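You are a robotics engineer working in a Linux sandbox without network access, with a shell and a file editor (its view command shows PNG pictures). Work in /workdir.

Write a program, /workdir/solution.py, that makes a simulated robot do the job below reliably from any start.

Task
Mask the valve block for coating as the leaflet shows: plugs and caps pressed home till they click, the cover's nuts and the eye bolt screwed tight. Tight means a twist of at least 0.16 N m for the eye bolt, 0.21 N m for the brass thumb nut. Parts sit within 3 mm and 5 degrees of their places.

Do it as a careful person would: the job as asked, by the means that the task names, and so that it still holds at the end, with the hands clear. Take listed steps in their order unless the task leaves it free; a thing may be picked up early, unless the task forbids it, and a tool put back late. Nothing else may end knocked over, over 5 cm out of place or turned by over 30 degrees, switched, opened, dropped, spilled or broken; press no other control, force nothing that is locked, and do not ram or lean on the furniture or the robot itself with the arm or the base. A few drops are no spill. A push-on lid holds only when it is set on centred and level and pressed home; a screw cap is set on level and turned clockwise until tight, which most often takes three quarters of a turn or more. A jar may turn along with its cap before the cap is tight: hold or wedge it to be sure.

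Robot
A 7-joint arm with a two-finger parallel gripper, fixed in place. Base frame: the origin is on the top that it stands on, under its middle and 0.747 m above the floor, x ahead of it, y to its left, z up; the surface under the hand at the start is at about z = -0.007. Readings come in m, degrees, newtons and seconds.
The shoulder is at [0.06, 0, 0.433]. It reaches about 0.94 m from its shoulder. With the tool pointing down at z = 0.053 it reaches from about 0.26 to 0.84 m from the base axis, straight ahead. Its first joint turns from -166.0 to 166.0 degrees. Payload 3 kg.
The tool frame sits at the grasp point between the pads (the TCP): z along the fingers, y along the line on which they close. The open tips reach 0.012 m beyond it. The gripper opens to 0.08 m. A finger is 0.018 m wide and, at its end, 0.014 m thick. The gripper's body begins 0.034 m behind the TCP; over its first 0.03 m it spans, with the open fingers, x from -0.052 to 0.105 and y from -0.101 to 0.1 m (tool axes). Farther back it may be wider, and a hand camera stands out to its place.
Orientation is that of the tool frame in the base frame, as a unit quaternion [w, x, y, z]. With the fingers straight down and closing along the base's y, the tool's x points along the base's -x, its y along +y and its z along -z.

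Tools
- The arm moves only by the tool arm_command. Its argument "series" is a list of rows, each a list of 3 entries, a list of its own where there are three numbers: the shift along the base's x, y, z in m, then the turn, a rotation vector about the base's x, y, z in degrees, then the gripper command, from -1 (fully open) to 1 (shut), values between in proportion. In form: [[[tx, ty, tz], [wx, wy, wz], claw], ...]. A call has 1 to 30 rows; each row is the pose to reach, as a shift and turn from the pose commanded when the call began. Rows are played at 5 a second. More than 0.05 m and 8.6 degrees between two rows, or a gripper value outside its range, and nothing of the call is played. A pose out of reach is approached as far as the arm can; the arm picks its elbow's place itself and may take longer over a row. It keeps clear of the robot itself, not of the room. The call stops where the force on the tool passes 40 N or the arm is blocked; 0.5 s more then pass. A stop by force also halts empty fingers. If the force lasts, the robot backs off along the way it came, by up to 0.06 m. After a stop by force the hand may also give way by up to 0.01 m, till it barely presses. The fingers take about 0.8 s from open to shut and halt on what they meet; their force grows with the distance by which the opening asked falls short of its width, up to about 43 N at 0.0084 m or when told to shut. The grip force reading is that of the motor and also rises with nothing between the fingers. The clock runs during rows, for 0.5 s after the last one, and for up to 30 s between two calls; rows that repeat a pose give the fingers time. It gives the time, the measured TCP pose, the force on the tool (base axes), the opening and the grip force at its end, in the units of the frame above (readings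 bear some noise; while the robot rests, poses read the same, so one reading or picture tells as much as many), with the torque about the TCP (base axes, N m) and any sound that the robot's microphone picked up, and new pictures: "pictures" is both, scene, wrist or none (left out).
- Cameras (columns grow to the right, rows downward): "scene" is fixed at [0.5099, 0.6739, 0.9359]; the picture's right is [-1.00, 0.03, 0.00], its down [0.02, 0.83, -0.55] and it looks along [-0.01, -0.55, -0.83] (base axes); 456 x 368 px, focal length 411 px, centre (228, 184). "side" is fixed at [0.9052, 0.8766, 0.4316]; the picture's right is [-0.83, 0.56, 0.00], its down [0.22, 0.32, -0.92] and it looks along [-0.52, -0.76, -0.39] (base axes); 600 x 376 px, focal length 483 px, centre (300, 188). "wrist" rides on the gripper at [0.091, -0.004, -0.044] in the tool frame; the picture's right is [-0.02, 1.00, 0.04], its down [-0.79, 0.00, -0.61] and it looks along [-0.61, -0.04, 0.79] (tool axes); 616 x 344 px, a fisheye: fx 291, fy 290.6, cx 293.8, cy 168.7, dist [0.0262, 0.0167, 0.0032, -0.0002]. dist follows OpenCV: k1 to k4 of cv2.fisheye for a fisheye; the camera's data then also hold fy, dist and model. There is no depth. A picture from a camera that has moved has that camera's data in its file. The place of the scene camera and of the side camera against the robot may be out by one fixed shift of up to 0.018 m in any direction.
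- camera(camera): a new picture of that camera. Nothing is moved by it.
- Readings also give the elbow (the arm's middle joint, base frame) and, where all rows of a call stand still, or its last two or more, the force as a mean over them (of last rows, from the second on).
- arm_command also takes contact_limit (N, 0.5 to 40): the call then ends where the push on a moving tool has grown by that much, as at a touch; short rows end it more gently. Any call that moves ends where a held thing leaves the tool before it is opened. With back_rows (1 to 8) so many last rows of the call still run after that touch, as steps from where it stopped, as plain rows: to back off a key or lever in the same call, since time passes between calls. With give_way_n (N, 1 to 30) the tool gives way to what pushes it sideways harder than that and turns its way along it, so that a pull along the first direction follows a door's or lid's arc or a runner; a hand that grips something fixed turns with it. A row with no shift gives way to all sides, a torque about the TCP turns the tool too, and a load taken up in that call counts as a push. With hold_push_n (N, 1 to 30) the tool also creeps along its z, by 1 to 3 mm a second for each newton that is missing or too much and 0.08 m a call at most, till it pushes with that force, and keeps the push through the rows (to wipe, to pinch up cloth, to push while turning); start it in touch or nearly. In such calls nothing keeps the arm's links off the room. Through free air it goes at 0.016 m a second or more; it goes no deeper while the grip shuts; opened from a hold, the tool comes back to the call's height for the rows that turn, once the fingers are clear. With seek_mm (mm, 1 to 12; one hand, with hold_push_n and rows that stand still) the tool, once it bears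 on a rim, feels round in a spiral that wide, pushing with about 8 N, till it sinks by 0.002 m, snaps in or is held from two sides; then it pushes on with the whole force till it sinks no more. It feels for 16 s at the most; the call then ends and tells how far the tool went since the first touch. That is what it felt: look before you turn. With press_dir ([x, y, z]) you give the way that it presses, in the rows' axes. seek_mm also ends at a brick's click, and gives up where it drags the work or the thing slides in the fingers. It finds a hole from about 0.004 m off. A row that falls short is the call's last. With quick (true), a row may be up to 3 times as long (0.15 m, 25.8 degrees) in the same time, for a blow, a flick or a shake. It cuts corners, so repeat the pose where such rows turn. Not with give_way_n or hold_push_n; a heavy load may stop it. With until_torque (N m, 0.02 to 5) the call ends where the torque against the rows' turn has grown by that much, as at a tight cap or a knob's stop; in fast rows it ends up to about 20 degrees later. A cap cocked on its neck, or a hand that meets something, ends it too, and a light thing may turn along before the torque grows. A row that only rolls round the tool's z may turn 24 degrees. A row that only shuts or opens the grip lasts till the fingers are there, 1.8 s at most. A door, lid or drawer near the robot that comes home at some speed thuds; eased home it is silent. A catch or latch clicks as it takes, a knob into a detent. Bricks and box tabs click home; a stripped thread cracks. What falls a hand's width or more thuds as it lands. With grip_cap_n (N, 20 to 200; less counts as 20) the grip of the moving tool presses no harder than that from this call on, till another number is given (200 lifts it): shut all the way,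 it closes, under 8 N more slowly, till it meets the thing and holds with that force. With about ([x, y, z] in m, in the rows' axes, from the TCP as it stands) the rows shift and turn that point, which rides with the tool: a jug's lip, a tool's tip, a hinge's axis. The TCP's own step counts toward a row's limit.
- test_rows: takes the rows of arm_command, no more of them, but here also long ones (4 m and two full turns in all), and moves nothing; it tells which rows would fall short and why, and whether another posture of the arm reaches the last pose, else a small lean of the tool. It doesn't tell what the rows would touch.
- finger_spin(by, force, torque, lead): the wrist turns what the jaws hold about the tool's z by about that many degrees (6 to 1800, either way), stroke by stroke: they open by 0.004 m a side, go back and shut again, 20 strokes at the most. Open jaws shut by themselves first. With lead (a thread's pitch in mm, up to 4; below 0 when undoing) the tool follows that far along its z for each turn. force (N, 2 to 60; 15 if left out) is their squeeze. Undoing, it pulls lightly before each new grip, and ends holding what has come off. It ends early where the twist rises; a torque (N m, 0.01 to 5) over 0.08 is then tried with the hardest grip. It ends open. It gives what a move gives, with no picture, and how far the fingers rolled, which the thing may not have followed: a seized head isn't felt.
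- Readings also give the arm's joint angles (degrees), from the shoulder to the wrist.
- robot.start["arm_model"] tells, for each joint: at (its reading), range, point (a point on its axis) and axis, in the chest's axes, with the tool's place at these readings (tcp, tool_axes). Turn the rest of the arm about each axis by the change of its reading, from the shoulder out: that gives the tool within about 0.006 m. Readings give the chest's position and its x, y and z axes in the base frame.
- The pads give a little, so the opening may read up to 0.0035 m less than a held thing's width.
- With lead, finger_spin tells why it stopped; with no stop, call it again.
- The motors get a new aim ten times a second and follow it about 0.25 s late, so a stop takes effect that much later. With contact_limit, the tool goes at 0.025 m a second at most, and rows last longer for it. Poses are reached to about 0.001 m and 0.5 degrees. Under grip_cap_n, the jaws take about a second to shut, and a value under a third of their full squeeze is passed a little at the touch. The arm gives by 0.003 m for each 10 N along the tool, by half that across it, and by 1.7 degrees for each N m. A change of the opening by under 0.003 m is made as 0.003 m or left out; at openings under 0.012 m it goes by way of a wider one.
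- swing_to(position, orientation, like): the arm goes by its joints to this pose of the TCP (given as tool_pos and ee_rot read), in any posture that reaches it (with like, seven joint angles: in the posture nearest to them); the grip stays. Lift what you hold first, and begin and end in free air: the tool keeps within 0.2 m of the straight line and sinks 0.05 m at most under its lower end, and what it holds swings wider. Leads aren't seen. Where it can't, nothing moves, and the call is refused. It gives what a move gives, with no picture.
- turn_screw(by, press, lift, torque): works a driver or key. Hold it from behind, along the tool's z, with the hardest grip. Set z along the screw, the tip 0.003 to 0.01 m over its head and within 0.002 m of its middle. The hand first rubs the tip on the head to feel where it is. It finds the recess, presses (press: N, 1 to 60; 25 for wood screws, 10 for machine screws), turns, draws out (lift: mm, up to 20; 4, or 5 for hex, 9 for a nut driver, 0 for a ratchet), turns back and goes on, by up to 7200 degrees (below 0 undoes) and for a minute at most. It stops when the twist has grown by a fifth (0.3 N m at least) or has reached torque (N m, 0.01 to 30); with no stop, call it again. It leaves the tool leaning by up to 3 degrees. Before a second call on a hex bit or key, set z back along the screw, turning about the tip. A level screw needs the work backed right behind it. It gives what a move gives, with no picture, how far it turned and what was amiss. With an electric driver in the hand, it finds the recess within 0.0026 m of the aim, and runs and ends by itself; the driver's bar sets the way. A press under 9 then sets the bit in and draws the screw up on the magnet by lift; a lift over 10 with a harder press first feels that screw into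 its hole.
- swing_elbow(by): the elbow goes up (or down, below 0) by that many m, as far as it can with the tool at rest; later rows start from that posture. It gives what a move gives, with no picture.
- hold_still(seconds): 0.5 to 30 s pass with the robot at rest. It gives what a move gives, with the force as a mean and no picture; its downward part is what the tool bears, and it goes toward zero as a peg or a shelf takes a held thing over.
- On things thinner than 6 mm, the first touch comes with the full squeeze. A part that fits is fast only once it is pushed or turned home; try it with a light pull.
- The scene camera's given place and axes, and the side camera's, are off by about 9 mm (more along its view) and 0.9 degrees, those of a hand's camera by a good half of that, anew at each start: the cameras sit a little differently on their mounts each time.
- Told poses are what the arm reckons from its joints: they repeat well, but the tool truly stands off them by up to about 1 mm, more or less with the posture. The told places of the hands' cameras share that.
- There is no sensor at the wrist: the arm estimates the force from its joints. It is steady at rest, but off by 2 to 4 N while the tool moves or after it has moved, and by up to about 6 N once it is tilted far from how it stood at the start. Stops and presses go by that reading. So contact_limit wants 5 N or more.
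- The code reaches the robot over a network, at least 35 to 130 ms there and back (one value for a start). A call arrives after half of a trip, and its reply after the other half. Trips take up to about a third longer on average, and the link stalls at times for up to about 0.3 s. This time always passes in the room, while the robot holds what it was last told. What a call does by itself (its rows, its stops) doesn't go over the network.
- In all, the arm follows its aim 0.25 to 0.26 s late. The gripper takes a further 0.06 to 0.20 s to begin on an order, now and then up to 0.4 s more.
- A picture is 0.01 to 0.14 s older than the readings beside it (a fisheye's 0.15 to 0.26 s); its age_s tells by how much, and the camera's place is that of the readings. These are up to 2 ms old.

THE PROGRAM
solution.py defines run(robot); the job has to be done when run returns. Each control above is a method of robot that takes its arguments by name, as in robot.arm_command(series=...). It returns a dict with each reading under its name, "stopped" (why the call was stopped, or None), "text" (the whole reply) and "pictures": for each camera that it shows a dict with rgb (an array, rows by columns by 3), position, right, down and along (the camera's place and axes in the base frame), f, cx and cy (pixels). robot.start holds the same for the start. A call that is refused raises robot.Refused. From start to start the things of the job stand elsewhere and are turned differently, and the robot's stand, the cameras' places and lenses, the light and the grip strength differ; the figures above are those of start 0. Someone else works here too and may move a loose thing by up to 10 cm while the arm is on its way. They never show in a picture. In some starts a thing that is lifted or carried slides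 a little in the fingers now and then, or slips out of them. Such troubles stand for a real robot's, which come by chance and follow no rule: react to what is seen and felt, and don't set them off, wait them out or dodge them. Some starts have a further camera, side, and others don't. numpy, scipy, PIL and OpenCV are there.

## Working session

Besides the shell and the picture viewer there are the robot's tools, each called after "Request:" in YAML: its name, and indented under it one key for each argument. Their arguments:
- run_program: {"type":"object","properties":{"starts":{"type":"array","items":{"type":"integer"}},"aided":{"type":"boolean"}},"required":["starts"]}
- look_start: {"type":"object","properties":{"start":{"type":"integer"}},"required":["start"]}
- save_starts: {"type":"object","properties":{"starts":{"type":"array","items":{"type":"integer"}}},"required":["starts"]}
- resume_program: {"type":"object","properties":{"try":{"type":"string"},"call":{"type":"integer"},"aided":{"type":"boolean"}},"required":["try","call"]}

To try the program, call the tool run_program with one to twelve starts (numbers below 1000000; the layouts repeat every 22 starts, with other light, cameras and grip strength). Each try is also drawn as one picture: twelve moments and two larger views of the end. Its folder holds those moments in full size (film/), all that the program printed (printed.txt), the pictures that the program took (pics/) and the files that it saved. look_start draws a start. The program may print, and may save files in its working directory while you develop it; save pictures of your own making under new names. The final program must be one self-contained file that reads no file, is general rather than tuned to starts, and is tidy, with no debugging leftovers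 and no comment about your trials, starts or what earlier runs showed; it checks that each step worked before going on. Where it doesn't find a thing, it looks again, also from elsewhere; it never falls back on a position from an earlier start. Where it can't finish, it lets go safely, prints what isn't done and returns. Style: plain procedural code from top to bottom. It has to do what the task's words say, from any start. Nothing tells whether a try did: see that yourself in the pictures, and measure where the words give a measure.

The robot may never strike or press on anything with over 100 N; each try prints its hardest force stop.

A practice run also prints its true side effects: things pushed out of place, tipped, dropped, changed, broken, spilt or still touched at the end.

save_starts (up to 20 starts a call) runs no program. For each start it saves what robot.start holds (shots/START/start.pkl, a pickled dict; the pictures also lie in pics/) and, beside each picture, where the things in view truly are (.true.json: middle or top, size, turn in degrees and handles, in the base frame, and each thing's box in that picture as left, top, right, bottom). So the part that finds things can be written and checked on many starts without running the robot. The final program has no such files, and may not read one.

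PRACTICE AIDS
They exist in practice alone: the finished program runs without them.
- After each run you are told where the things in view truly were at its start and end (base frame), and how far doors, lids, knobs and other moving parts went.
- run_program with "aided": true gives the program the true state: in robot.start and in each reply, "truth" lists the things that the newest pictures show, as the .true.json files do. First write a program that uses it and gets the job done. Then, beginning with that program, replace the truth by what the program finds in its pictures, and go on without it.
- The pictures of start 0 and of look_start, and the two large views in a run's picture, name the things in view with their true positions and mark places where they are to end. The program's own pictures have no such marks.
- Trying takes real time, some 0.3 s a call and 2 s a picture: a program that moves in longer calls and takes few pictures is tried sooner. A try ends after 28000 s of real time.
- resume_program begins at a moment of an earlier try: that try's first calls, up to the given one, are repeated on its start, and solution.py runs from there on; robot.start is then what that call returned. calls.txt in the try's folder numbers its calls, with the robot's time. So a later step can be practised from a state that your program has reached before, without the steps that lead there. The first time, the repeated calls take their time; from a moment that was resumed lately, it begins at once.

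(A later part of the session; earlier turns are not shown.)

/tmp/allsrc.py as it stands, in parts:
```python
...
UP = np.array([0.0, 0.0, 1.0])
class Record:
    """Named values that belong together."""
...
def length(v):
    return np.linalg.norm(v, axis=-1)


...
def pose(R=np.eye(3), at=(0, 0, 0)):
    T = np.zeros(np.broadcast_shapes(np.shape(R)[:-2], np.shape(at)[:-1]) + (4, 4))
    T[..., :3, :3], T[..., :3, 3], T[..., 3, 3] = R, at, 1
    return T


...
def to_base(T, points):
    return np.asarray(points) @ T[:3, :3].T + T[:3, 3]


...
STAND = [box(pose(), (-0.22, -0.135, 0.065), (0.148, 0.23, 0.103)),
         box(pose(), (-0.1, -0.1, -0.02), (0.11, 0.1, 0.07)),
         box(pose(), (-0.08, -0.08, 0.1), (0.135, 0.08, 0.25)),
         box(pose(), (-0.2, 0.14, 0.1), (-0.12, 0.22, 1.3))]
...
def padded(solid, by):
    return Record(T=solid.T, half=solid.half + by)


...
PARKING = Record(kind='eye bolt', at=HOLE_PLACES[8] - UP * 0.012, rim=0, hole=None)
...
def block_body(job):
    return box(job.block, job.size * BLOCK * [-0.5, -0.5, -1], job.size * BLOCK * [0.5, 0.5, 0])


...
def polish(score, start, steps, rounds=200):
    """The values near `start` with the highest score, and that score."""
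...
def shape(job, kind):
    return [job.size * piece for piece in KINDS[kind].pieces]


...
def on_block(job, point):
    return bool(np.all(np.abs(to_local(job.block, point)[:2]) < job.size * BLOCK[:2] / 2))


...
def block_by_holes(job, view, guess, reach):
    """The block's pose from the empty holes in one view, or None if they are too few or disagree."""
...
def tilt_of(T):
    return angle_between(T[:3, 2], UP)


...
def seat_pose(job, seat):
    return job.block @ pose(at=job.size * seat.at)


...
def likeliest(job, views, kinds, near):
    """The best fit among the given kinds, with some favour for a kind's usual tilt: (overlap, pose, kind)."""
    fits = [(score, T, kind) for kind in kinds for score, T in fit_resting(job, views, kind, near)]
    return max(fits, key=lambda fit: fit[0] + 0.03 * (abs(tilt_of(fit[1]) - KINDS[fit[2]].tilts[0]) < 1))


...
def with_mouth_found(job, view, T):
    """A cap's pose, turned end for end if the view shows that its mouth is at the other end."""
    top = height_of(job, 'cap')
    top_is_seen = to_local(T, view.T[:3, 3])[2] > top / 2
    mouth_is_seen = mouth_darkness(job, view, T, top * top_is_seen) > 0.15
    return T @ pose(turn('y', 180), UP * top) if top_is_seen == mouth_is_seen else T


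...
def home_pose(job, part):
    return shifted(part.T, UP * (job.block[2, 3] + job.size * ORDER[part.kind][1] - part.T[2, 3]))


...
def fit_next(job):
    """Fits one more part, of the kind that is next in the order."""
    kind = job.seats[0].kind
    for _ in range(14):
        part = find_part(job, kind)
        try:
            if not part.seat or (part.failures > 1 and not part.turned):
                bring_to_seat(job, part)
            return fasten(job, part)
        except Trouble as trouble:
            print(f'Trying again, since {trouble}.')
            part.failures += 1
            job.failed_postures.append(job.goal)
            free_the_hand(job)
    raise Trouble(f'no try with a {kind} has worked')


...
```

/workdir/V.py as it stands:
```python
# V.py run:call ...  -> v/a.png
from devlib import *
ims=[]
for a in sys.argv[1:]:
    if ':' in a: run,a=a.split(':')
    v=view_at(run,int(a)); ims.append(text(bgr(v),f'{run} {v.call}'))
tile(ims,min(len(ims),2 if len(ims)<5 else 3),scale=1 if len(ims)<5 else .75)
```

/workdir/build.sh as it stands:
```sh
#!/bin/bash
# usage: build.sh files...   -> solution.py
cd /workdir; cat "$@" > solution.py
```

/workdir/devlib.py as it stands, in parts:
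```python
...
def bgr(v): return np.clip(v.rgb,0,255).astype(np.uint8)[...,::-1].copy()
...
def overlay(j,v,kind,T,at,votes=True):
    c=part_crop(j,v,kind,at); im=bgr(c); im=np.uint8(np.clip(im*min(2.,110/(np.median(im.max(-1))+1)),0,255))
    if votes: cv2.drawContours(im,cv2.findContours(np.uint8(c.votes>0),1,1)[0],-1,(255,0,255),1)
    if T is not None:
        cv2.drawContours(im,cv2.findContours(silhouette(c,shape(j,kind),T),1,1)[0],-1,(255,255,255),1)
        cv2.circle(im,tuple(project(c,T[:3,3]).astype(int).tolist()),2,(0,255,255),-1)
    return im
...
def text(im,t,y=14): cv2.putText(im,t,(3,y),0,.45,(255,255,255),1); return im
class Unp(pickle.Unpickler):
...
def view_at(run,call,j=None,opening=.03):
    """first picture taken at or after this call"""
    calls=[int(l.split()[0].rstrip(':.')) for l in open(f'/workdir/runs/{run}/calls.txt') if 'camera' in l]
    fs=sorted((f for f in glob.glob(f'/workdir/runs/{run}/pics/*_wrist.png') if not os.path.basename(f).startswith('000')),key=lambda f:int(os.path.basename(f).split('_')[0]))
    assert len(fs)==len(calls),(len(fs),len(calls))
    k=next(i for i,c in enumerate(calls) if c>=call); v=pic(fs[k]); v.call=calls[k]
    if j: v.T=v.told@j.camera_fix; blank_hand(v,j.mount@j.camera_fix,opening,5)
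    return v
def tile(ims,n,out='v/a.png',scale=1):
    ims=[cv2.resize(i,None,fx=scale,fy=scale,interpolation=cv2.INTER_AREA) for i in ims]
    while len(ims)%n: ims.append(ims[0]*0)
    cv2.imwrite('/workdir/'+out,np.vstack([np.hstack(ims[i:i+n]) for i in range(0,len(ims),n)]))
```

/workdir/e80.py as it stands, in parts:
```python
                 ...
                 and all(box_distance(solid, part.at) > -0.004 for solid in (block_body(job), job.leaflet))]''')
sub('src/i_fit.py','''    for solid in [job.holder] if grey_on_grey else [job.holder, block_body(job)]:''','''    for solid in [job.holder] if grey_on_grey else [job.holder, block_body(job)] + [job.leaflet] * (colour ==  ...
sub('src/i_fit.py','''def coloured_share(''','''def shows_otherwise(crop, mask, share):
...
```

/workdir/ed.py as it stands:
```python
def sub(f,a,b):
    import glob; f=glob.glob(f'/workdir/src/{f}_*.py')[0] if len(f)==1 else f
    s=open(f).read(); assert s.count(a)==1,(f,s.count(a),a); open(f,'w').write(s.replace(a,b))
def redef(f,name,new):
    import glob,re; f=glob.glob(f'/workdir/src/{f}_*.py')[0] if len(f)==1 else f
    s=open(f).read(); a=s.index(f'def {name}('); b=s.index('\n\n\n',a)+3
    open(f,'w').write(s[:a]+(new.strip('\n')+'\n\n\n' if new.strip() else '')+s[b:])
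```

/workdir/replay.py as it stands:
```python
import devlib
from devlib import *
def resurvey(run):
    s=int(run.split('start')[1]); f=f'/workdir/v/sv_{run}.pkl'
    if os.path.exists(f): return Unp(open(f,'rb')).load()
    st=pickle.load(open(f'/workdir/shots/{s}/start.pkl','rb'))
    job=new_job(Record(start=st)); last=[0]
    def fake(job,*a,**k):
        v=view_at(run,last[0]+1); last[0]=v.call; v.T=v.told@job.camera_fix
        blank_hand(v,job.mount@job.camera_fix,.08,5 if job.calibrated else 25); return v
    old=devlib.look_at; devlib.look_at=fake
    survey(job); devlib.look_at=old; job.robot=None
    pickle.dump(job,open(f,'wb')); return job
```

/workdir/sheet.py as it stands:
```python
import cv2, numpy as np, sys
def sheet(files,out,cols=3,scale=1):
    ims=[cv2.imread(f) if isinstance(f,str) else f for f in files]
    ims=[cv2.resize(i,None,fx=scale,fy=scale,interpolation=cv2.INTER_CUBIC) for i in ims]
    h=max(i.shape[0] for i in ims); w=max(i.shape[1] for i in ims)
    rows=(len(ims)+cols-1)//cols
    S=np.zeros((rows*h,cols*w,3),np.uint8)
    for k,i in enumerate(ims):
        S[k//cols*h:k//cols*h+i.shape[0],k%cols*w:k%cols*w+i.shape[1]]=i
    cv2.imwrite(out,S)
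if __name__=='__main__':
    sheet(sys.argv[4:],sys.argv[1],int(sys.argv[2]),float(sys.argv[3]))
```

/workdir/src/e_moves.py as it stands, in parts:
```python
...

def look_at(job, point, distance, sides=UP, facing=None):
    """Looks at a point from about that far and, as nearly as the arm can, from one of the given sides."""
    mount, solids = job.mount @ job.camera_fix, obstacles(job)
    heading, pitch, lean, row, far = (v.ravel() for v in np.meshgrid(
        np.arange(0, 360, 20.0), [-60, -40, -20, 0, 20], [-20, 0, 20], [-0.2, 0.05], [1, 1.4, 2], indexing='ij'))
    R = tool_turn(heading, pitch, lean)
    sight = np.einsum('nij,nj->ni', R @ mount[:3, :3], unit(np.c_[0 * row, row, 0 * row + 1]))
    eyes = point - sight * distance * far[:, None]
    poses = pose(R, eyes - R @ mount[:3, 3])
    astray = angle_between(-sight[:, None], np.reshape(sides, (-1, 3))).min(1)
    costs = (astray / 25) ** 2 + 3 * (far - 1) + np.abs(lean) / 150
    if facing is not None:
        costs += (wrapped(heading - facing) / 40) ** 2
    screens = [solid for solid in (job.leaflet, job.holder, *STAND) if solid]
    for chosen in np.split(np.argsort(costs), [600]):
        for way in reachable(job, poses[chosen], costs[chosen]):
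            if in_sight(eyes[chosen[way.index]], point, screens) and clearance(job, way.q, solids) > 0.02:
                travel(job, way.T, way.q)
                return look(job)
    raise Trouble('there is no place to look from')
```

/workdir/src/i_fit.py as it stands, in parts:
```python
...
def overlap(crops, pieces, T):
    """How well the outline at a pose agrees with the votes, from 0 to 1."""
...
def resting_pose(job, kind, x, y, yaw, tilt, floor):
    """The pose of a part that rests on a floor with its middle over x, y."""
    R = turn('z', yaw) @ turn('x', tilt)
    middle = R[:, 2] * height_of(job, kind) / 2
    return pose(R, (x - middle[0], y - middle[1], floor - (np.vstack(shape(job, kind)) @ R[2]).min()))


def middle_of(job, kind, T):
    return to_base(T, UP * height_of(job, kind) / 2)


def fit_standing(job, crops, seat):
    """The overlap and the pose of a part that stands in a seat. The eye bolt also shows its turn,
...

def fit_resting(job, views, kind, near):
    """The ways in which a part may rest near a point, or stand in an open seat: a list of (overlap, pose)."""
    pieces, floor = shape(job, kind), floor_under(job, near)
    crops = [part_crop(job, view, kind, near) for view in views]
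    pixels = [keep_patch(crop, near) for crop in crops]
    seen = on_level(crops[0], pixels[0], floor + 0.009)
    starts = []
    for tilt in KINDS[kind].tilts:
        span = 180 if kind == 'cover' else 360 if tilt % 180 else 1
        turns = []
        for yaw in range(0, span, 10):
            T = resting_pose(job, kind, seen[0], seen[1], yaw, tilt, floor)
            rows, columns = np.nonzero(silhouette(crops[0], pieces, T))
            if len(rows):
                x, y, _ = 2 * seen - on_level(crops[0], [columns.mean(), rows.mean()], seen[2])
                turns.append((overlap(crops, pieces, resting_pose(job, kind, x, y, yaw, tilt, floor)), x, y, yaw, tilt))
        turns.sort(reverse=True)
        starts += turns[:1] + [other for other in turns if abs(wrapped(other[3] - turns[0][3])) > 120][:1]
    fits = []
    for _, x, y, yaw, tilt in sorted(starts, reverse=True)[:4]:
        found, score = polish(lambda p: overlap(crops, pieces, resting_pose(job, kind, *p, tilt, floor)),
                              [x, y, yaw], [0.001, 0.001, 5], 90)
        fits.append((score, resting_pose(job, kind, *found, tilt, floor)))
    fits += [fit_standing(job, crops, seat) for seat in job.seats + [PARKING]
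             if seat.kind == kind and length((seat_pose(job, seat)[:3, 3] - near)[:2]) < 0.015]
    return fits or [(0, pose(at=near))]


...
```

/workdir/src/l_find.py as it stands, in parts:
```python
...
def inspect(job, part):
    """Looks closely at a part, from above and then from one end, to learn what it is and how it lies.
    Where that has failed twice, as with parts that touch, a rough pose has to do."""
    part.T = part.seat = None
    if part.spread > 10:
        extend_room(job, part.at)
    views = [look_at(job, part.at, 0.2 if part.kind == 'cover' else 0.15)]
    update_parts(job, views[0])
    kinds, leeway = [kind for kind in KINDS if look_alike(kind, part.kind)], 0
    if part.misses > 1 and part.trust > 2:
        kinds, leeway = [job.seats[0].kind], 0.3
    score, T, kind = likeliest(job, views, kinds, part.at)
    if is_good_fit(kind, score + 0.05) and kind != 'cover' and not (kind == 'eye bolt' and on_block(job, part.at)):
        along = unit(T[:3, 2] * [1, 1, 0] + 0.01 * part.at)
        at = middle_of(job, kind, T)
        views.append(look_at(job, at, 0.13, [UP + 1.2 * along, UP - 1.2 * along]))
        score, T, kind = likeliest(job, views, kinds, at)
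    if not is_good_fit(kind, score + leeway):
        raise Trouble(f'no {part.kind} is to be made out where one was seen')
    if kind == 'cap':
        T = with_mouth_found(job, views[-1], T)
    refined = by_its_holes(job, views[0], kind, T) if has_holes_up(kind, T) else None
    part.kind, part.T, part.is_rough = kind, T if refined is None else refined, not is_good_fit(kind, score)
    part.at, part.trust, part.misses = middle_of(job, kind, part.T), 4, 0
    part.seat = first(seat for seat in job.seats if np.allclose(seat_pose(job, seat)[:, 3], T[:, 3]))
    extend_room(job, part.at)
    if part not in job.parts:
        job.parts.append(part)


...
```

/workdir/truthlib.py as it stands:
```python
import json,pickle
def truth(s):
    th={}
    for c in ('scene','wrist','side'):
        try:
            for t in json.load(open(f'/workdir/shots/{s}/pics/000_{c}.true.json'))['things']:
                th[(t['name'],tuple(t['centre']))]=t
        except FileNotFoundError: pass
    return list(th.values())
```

View /workdir/v/a.png

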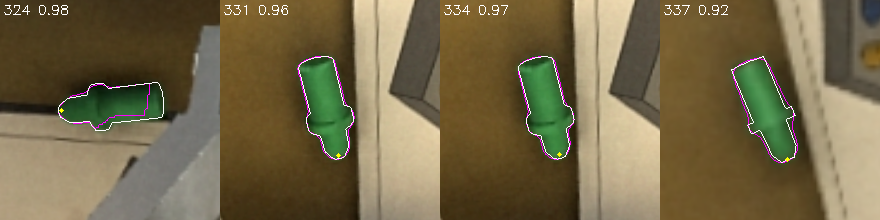

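```bash
cd /workdir && head -20 t23.py; python3 - <<'E'
import pickle
from devlib import *
s=Unp(open('surveys.pkl','rb')).load()
print(type(s), len(s)); k=list(s)[0]; print(k, s[k] if isinstance(s,dict) and isinstance(s[k],str) else type(s[k]) if isinstance(s,dict) else '')
E
for r in runs/071_* runs/079_*; do echo "$r: $(grep -c . $r/printed.txt) $(sed 's/Trying again, since //' $r/printed.txt | cut -c1-50 | sort | uniq -c | tr -s ' ' | tr '\n' ';')"; done
```

```text
from devlib import *
data=pickle.load(open('surveys.pkl','rb'))
def holder_guesses(job, views):
    step, yaws = 0.003, np.arange(0, 180, 3)
    frees = [view.free * ~hidden_by(view, [block_body(job), job.leaflet, STAND[0]], 2) for view in views]
    for order in ((0, 1, 2), (0, 2, 1), (1, 2, 0)):
        long, wide, high = job.size * HOLDER[list(order)]
        grid = level_grid(np.r_[to_base(job.block, (0.12, 0, 0))[:2], job.bench + high], 0.45, step)
        slopes = [edge_slopes(view, grid, free) for view, free in zip(views, frees)]
        weights = sum(slope[3] for slope in slopes) + 0.5
        edges = {}
        for yaw in yaws:
            c, s = np.float32(turn('z', yaw)[:2, 0])
            edges[yaw] = 0.1 / weights
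            for xx, xy, yy, weight in slopes:
                across = c * c * xx + 2 * c * s * xy + s * s * yy
                edges[yaw] += weight / weights * across / (across + 8 * (xx + yy - across) + 0.025 ** 2)
        along = np.linspace(-0.44, 0.44, 12)[:, None]
        scores=[]
        for yaw in yaws:
<class 'dict'> 22
126 046_start126
runs/071_start258: 0 
runs/071_start259: 1  1 the nut is not seen to stand in its place.;
runs/071_start260: 3  2 the cap does not go onto its stud.; 1 the cap is not to be seen between the fingers.;
runs/071_start261: 2  2 a swing ended short: the held thing left the tool;;
runs/071_start262: 8  1 Stopped, since the hand cannot be freed. Not fitte; 1 The hand stays where it is, since the hand could n; 3 While freeing the hand: the hand could not rise: s; 1 the hand could not rise: stopped in row 3: the hel; 1 the hand met something beside the nut.; 1 the nut no longer lies as it did.;
runs/071_start263: 0 
runs/071_start264: 2  1 a move ended short: stopped in row 8: the force on; 1 the hand could not rise: stopped in row 1: the hel;
runs/071_start265: 0 
runs/071_start266: 15  1 Stopped, since no try with a cap has worked. Not f; 13 the cap lies out of reach.; 1 the cap no longer lies as it did.;
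runs/071_start267: 1  1 the blue no longer lies as it did.;
runs/071_start268: 1  1 the hand could not rise: stopped in row 4: the hel;
runs/071_start269: 3  2 a move ended short: stopped in row 9: the force on; 1 a swing ended short: the held thing left the tool;;
runs/079_start270: 2  1 a swing ended short: the held thing left the tool;; 1 the cap is not to be seen between the fingers.;
runs/079_start271: 2  2 a swing ended short: the held thing left the tool;;
runs/079_start272: 2  1 Stopped, since no green is to be found that can be; 1 the green no longer lies as it did.;
runs/079_start273: 0 
runs/079_start274: 4  1 a move ended short: the hand is held back.; 1 a swing ended short: the held thing left the tool;; 1 the eye bolt no longer lies as it did.; 1 the hand could not rise: stopped in row 4: the hel;
runs/079_start275: 2  1 a swing ended short: the held thing left the tool;; 1 the red does not click home.;
runs/079_start276: 1  1 the hand could not rise: stopped in row 3: the hel;
runs/079_start277: 4  3 the cap does not go onto its stud.; 1 the eye bolt is not between the fingers.;
runs/079_start278: 0 
runs/079_start279: 5  1 a move ended short: stopped in row 7: the force on; 1 the cap does not go onto its stud.; 2 the cap will not lie so that it can be fitted.; 1 the hand could not rise: stopped in row 4: the hel;
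runs/079_start280: 5  1 Stopped, since no cap is to be found that can be f; 1 a swing ended short: the held thing left the tool;; 1 the cap is not seen to stand in its place.; 2 the cap is not to be seen between the fingers.;
runs/079_start281: 3  1 the eye bolt no longer lies as it did.; 1 the green no longer lies as it did.; 1 the nut is not seen to stand in its place.;
```

```bash
cd /workdir && sed -n 20,60p t23.py | grep -n "data" ; python3 - <<'E'
from devlib import *
s=Unp(open('surveys.pkl','rb')).load()
print(s[126] if isinstance(s[126],str) else type(s[126]))
E
for r in 071_start259 079_start281; do echo $r; grep -n finger_spin runs/$r/calls.txt | awk '{printf "%s ", $1}' | tr ' ' '\n' | cut -d: -f1 | tr '\n' ' '; echo; tail -330 runs/$r/calls.txt | grep camera | awk '{printf "%s ", $1}'; echo; done
```

```text
23:for s,run in sorted(data.items(),key=lambda x:x[0]%22):
046_start126
071_start259
782 789 796 876 884 891 
664 671 674 679 692 696 700 704 717 721 724 727 730 733 738 802 805 808 813 827 897 900 904 910 924 
079_start281
788 795 801 976 984 992 
807 810 814 818 822 826 829 832 835 838 841 844 847 850 853 856 859 862 865 868 871 874 877 881 886 900 904 908 921 998 1001 1005 1010 1024 1029 1032 1036 
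```

Request:
save_starts:
  starts: [260,261,263,264,265,267,268,269,270,271,273,274,275,276,278]

```text
shots/260: start.pkl, pics/000_scene.true.json, pics/000_wrist.true.json, pics/000_side.true.json
shots/261: start.pkl, pics/000_scene.true.json, pics/000_wrist.true.json, pics/000_side.true.json
shots/263: start.pkl, pics/000_scene.true.json, pics/000_wrist.true.json, pics/000_side.true.json
shots/264: start.pkl, pics/000_scene.true.json, pics/000_wrist.true.json, pics/000_side.true.json
shots/265: start.pkl, pics/000_scene.true.json, pics/000_wrist.true.json, pics/000_side.true.json
shots/267: start.pkl, pics/000_scene.true.json, pics/000_wrist.true.json, pics/000_side.true.json
shots/268: start.pkl, pics/000_scene.true.json, pics/000_wrist.true.json, pics/000_side.true.json
shots/269: start.pkl, pics/000_scene.true.json, pics/000_wrist.true.json, pics/000_side.true.json
shots/270: start.pkl, pics/000_scene.true.json, pics/000_wrist.true.json, pics/000_side.true.json
shots/271: start.pkl, pics/000_scene.true.json, pics/000_wrist.true.json, pics/000_side.true.json
shots/273: start.pkl, pics/000_scene.true.json, pics/000_wrist.true.json, pics/000_side.true.json
shots/274: start.pkl, pics/000_scene.true.json, pics/000_wrist.true.json, pics/000_side.true.json
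shots/275: start.pkl, pics/000_scene.true.json, pics/000_wrist.true.json, pics/000_side.true.json
shots/276: start.pkl, pics/000_scene.true.json, pics/000_wrist.true.json, pics/000_side.true.json
shots/278: start.pkl, pics/000_scene.true.json, pics/000_wrist.true.json, pics/000_side.true.json
```

View /workdir/v/a.png

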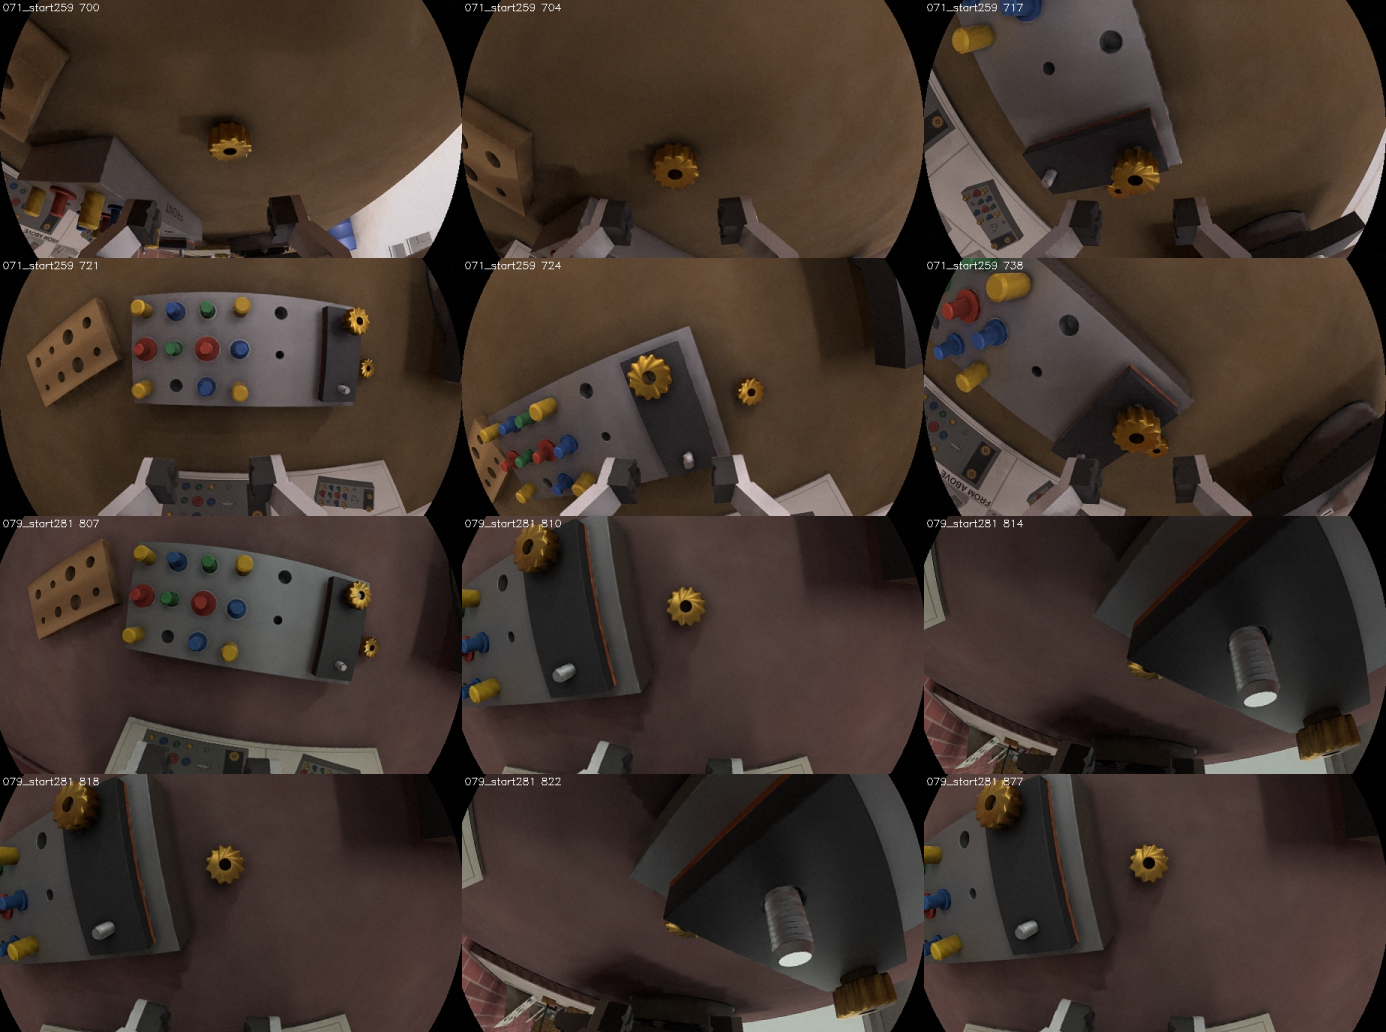

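```bash
cd /workdir && cat > e81.py <<'E'
from ed import *
sub('src/e_moves.py','''def look_at(job, point, distance, sides=UP, facing=None):
    """Looks at a point from about that far and, as nearly as the arm can, from one of the given sides."""''','''def look_at(job, point, distance, sides=UP, facing=None, screen=None):
    """Looks at a point from about that far and, as nearly as the arm can, from one of the given sides.
    `screen` is a further box that must not be in the way."""''')
sub('src/e_moves.py',"(job.leaflet, job.holder, *STAND) if solid]","(screen, job.leaflet, job.holder, *STAND) if solid]")
sub('src/l_find.py','''        views.append(look_at(job, at, 0.13, [UP + 1.2 * along, UP - 1.2 * along]))''','''        laden_block = None if on_block(job, at) else padded(block_body(job), UP * 0.015)
        views.append(look_at(job, at, 0.13, [UP + 1.2 * along, UP - 1.2 * along], screen=laden_block))''')
E
python3 e81.py; sed -i "s/^with Pool(6) as p: print/runs=[r for r in runs if '258' not in r]\nwith Pool(6) as p: print/" t67.py; export OMP_NUM_THREADS=1 OPENBLAS_NUM_THREADS=1; python3 t67.py > /tmp/new.txt; SRC=/workdir/good/src078 python3 t67.py > /tmp/old.txt; diff /tmp/old.txt /tmp/new.txt; awk '{printf "%s:%s ", $1,$NF}' /tmp/new.txt; echo; for r in 079_start277 079_start279; do wc -l runs/$r/calls.txt; tail -1 runs/$r/calls.txt; grep camera runs/$r/calls.txt | awk '$1>300 {printf "%s ", $1}'; echo; done
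```

```text
20c20
< 278 bl4 bl4 bl4 ca1 ca4 ca4 ca4 ca4 ca4 co1 ey4 gr4 gr4 re3 re3 near 0.034
---
> 278 bl4 bl4 bl4 ca4 ca4 ca4 ca4 ca4 ca4 co1 ey4 gr4 gr4 re3 re3 near 0.029
259:0.082 260:0.049 261:0.041 262:0.156 263:0.061 264:0.076 265:0.078 266:0.119 267:0.089 268:0.080 269:0.026 270:0.129 271:0.192 272:0.083 273:0.129 274:0.100 275:0.086 276:0.100 277:0.140 278:0.029 279:0.085 280:0.077 281:0.088 
1263 runs/079_start277/calls.txt
1263 2171.2 s arm_command
301 304 309 320 324 329 346 353 356 359 364 375 379 384 399 407 410 414 420 432 435 439 447 451 458 465 468 472 478 491 495 499 527 531 538 546 549 553 557 561 565 577 581 585 598 602 606 620 624 633 636 639 642 646 658 662 666 678 682 686 694 698 705 713 716 720 723 727 731 745 749 759 762 765 769 773 781 785 794 797 800 804 808 819 823 827 840 844 848 862 866 873 880 883 887 900 903 907 911 923 1005 1008 1012 1016 1028 1112 1115 1119 1123 1131 1134 1137 1141 1146 1158 1162 1168 1184 
1524 runs/079_start279/calls.txt
1524 2379.8 s arm_command
302 306 311 326 333 336 339 343 354 357 362 379 386 390 395 399 412 415 419 431 435 439 447 451 458 465 469 474 478 481 485 496 500 504 516 519 523 543 547 554 559 562 566 570 574 577 580 584 595 599 603 613 617 621 631 635 639 649 653 657 667 671 675 685 689 693 703 707 712 715 718 722 726 729 733 738 742 746 750 760 763 769 781 784 788 798 801 805 815 818 822 832 835 839 849 852 856 866 869 873 876 879 883 891 895 902 910 913 916 920 928 932 939 946 949 952 955 958 962 965 968 971 974 977 980 983 987 990 994 997 1000 1005 1010 1015 1020 1025 1028 1033 1044 1048 1052 1060 1064 1072 1075 1078 1081 1085 1096 1100 1107 1115 1118 1122 1134 1138 1151 1155 1160 1164 1177 1251 1255 1260 1265 1273 1276 1280 1285 1291 1303 1378 1381 1384 1388 1399 1403 1408 1423 
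```

```bash
cd /workdir && python3 V.py 079_start279:562 566 570 577 580 584 595 599 603 613 617 621 631 635 639
```

```text
(no output)
```

View /workdir/v/a.png

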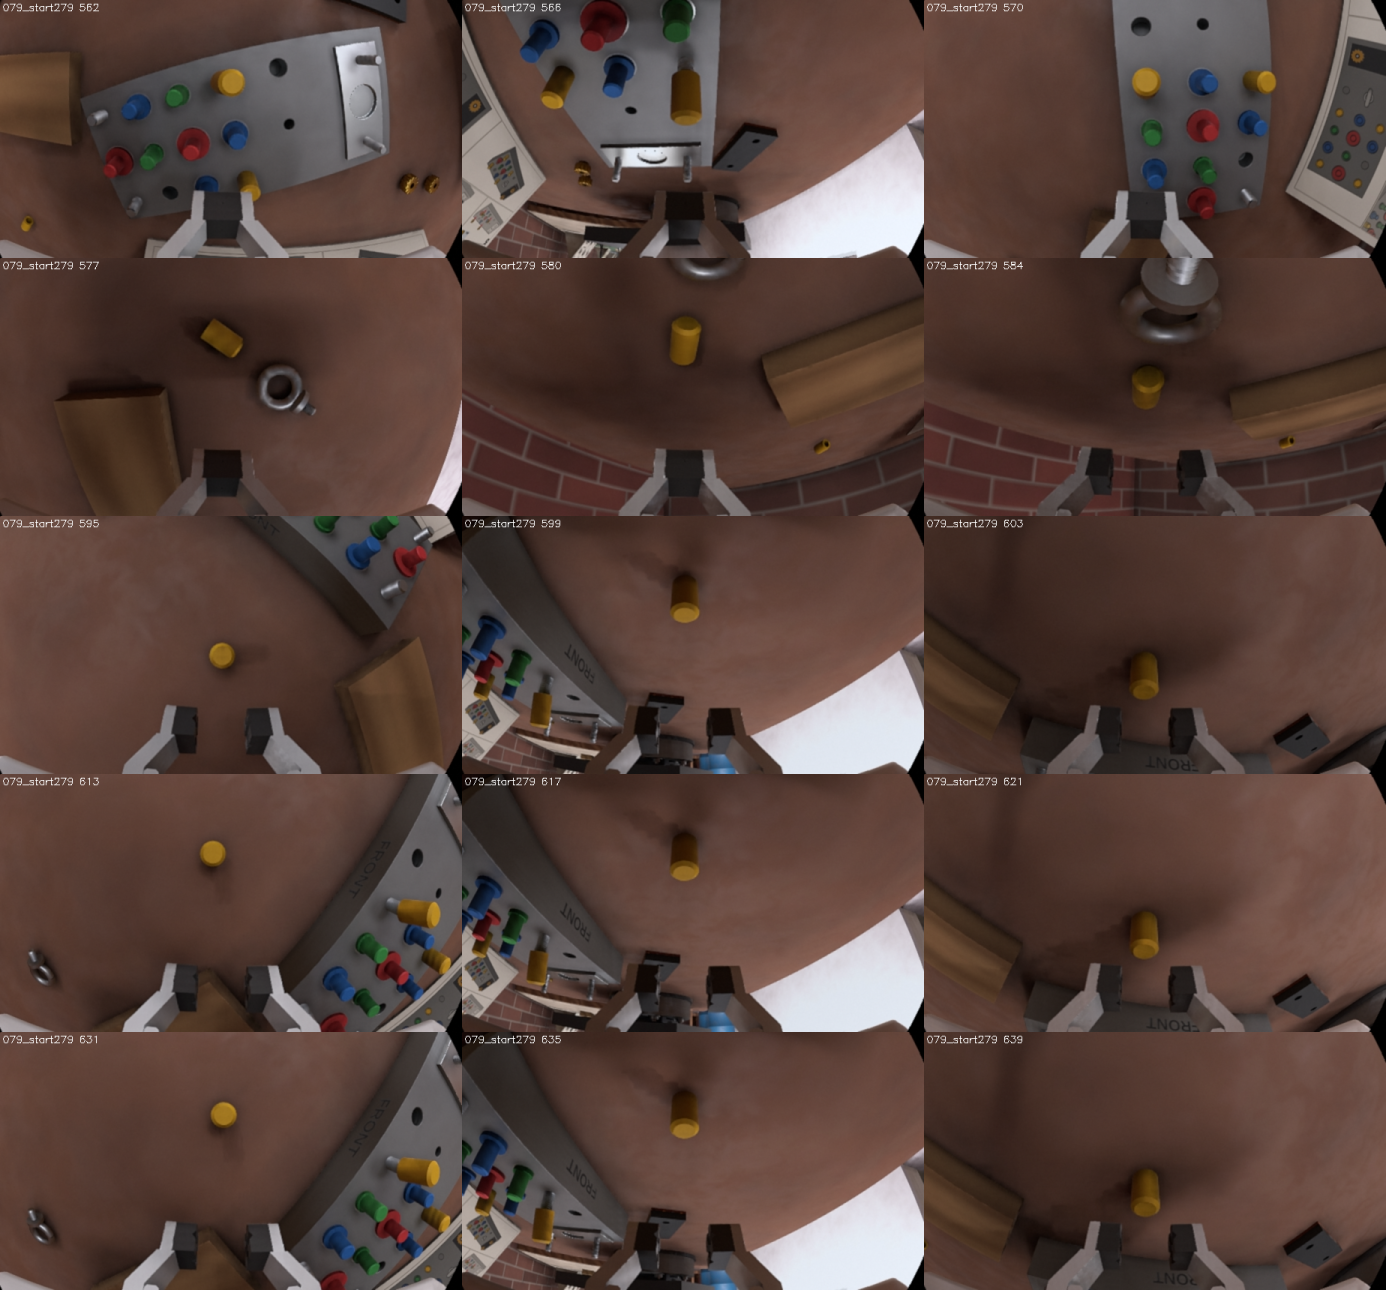

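```bash
cd /workdir && cat > e82.py <<'E'
from ed import *
sub('src/i_fit.py','''    """The ways in which a part may rest near a point, or stand in an open seat: a list of (overlap, pose)."""''','''    """The ways in which a part may rest near a point, or stand in an open seat: a list of (overlap, pose).
    A cap may also be perched on top of its stud."""''')
sub('src/i_fit.py','''    fits = []
    for _, x, y, yaw, tilt in sorted(starts, reverse=True)[:4]:
        found, score = polish(lambda p: overlap(crops, pieces, resting_pose(job, kind, *p, tilt, floor)),
                              [x, y, yaw], [0.001, 0.001, 5], 90)
        fits.append((score, resting_pose(job, kind, *found, tilt, floor)))
    fits += [fit_standing(job, crops, seat) for seat in job.seats + [PARKING]
             if seat.kind == kind and length((seat_pose(job, seat)[:3, 3] - near)[:2]) < 0.015]
    return fits or [(0, pose(at=near))]''','''    seats = [seat for seat in job.seats + [PARKING]
             if seat.kind == kind and length((seat_pose(job, seat)[:3, 3] - near)[:2]) < 0.015]
    rests = [(x, y, floor, yaw, tilt) for _, x, y, yaw, tilt in sorted(starts, reverse=True)[:4]]
    rests += [(*to_base(job.block, job.size * np.r_[seat.at[:2], seat.rim]), 0, 0) for seat in seats if kind == 'cap']
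    fits = [fit_standing(job, crops, seat) for seat in seats]
    for x, y, level, yaw, tilt in rests:
        found, score = polish(lambda p: overlap(crops, pieces, resting_pose(job, kind, *p, tilt, level)),
                              [x, y, yaw], [0.001, 0.001, 5], 90)
        fits.append((score, resting_pose(job, kind, *found, tilt, level)))
    return fits or [(0, pose(at=near))]''')
E
python3 e82.py; cat > t68.py <<'E'
from replay import *
run='079_start279'
job=resurvey(run)
v=view_at(run,559,job,.03)
seats=list(job.seats)
job.filled={s.hole for s in seats if s.kind in('red','blue','green')}
job.block=block_by_holes(job,v,job.block,.008)
job.parts=[]
for s in seats[:8]:
    T=seat_pose(job,s); p=Record(kind=s.kind,T=T,at=middle_of(job,s.kind,T),seat=s,trust=4,first_sight=UP,spread=0,misses=0,failures=0)
    job.parts.append(p); job.seats.remove(s); p.T=home_pose(job,p)
at=middle_of(job,'cap',seat_pose(job,job.seats[0]))
vs=[view_at(run,c,job,0) for c in(562,566)]
ims=[]
for n in(1,2):
    s,T,k=likeliest(job,vs[:n],['cap','nut'],at); print(s,k,tilt_of(T),1000*(T[:3,3]-seat_pose(job,job.seats[0])[:3,3]))
    at=middle_of(job,k,T); ims.append(overlay(job,vs[n-1],k,T,at))
print(tilt_of(with_mouth_found(job,vs[1],T)))
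for r,cs in((run,(543,547,554)),('079_start277',(620,624,633,678,682,745,749,759,781,785,794,862,866))):
    for c in cs:
        v=view_at(r,c); ims.append(text(np.uint8(np.clip(bgr(v)[124:,190:410]*1.5,0,255)),f'{r[-3:]} {c}'))
tile(ims,6)
E
python3 t68.py
```

```text
0.8971734430175194 cap 0.00011459665254114654 [-3.7657 -0.0116 17.1249]
0.7349439966708857 cap 0.00011459665254114654 [-2.6411 -0.3131 17.1249]
0.00011459665254114654
```

View /workdir/v/a.png

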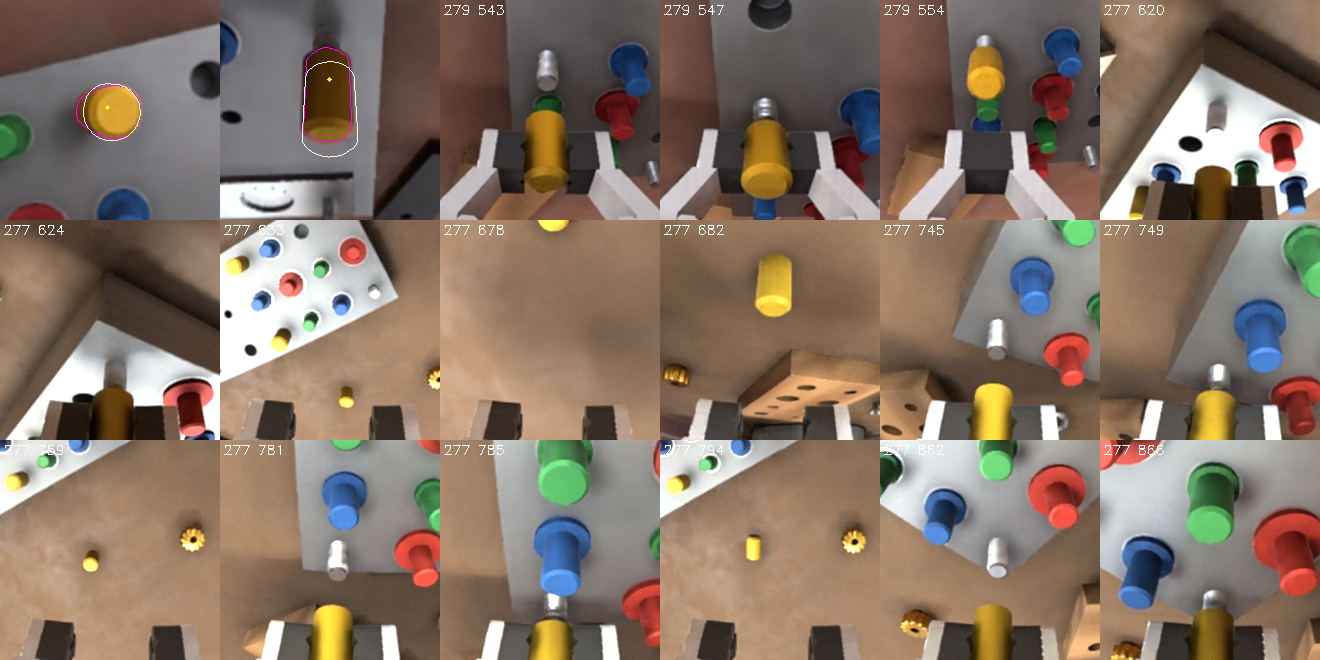

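```bash
cd /workdir && cat > e83.py <<'E'
from ed import *
sub('src/i_fit.py','''    """The ways in which a part may rest near a point, or stand in an open seat: a list of (overlap, pose).
    A cap may also be perched on top of its stud."""''','''    """The ways in which a part may rest near a point, or stand in an open seat: a list of (overlap, pose)."""''')
sub('src/i_fit.py','''    seats = [seat for seat in job.seats + [PARKING]
             if seat.kind == kind and length((seat_pose(job, seat)[:3, 3] - near)[:2]) < 0.015]
    rests = [(x, y, floor, yaw, tilt) for _, x, y, yaw, tilt in sorted(starts, reverse=True)[:4]]
    rests += [(*to_base(job.block, job.size * np.r_[seat.at[:2], seat.rim]), 0, 0) for seat in seats if kind == 'cap']
    fits = [fit_standing(job, crops, seat) for seat in seats]
    for x, y, level, yaw, tilt in rests:
        found, score = polish(lambda p: overlap(crops, pieces, resting_pose(job, kind, *p, tilt, level)),
                              [x, y, yaw], [0.001, 0.001, 5], 90)
        fits.append((score, resting_pose(job, kind, *found, tilt, level)))
''','''    fits = []
    for _, x, y, yaw, tilt in sorted(starts, reverse=True)[:4]:
        found, score = polish(lambda p: overlap(crops, pieces, resting_pose(job, kind, *p, tilt, floor)),
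                              [x, y, yaw], [0.001, 0.001, 5], 90)
        fits.append((score, resting_pose(job, kind, *found, tilt, floor)))
    for seat in job.seats + [PARKING]:
        if seat.kind == kind and length((seat_pose(job, seat)[:3, 3] - near)[:2]) < 0.015:
            fits += [fit_standing(job, crops, seat)] + ([fit_perched(job, crops, seat)] if kind == 'cap' else [])
''')
sub('src/i_fit.py','''def fit_resting(''','''def fit_perched(job, crops, seat):
    """The overlap and the pose of a cap that has caught near the top of its stud."""
    def placed(p):
        return seat_pose(job, seat) @ pose(at=np.clip(p, (-0.005, -0.005, 0.007), (0.005, 0.005, 0.019)))

    found, score = polish(lambda p: overlap(crops, shape(job, 'cap'), placed(p)), UP * 0.013, [0.001, 0.001, 0.002], 90)
    return score, placed(found)


def fit_resting(''')
E
python3 e83.py; python3 t68.py
```

```text
0.8971653721509255 cap 0.00011459665254114654 [-3.716  -0.3434 19.    ]
0.9082614844639676 cap 0.00011459665254114654 [-4.3839  0.9129  9.9788]
0.00011459665254114654
```

```bash
cd /workdir; ./build.sh src/*.py && python3 lint.py; cp solution.py good/final_g.py; cp -r src good/src080; ./build.sh src/*.py dev_tail.py
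```

```text
unused top ['run']
undefined top solid
undefined top _
undefined top x
undefined top y
set never read ['atol', 'contact_limit', 'default', 'endpoint', 'f_scale', 'fatol', 'grip_cap_n', 'hold_push_n', 'indexing', 'indices', 'initial_simplex', 'keepdims', 'key', 'lead', 'like', 'loss', 'maxfev', 'method', 'minlength', 'orientation', 'position', 'press_dir', 'rcond', 'return_predecessors', 'reverse', 'seconds', 'seek_mm', 'series', 'torque', 'until_torque', 'xatol']
long []
words [(2313, "print(f'While freeing the hand: {trouble}.')"), (2329, "print(f'Trying again, since {trouble}.')"), (2340, "print(f'Looking over the bench again, since {trouble}.')"), (2358, 'print(f\'Stopped, since {trouble}. Not fitted: {", ".join(seat.kind for seat in job.seats) '), (2367, "print(f'The hand stays where it is, since {trouble}.')")]
```

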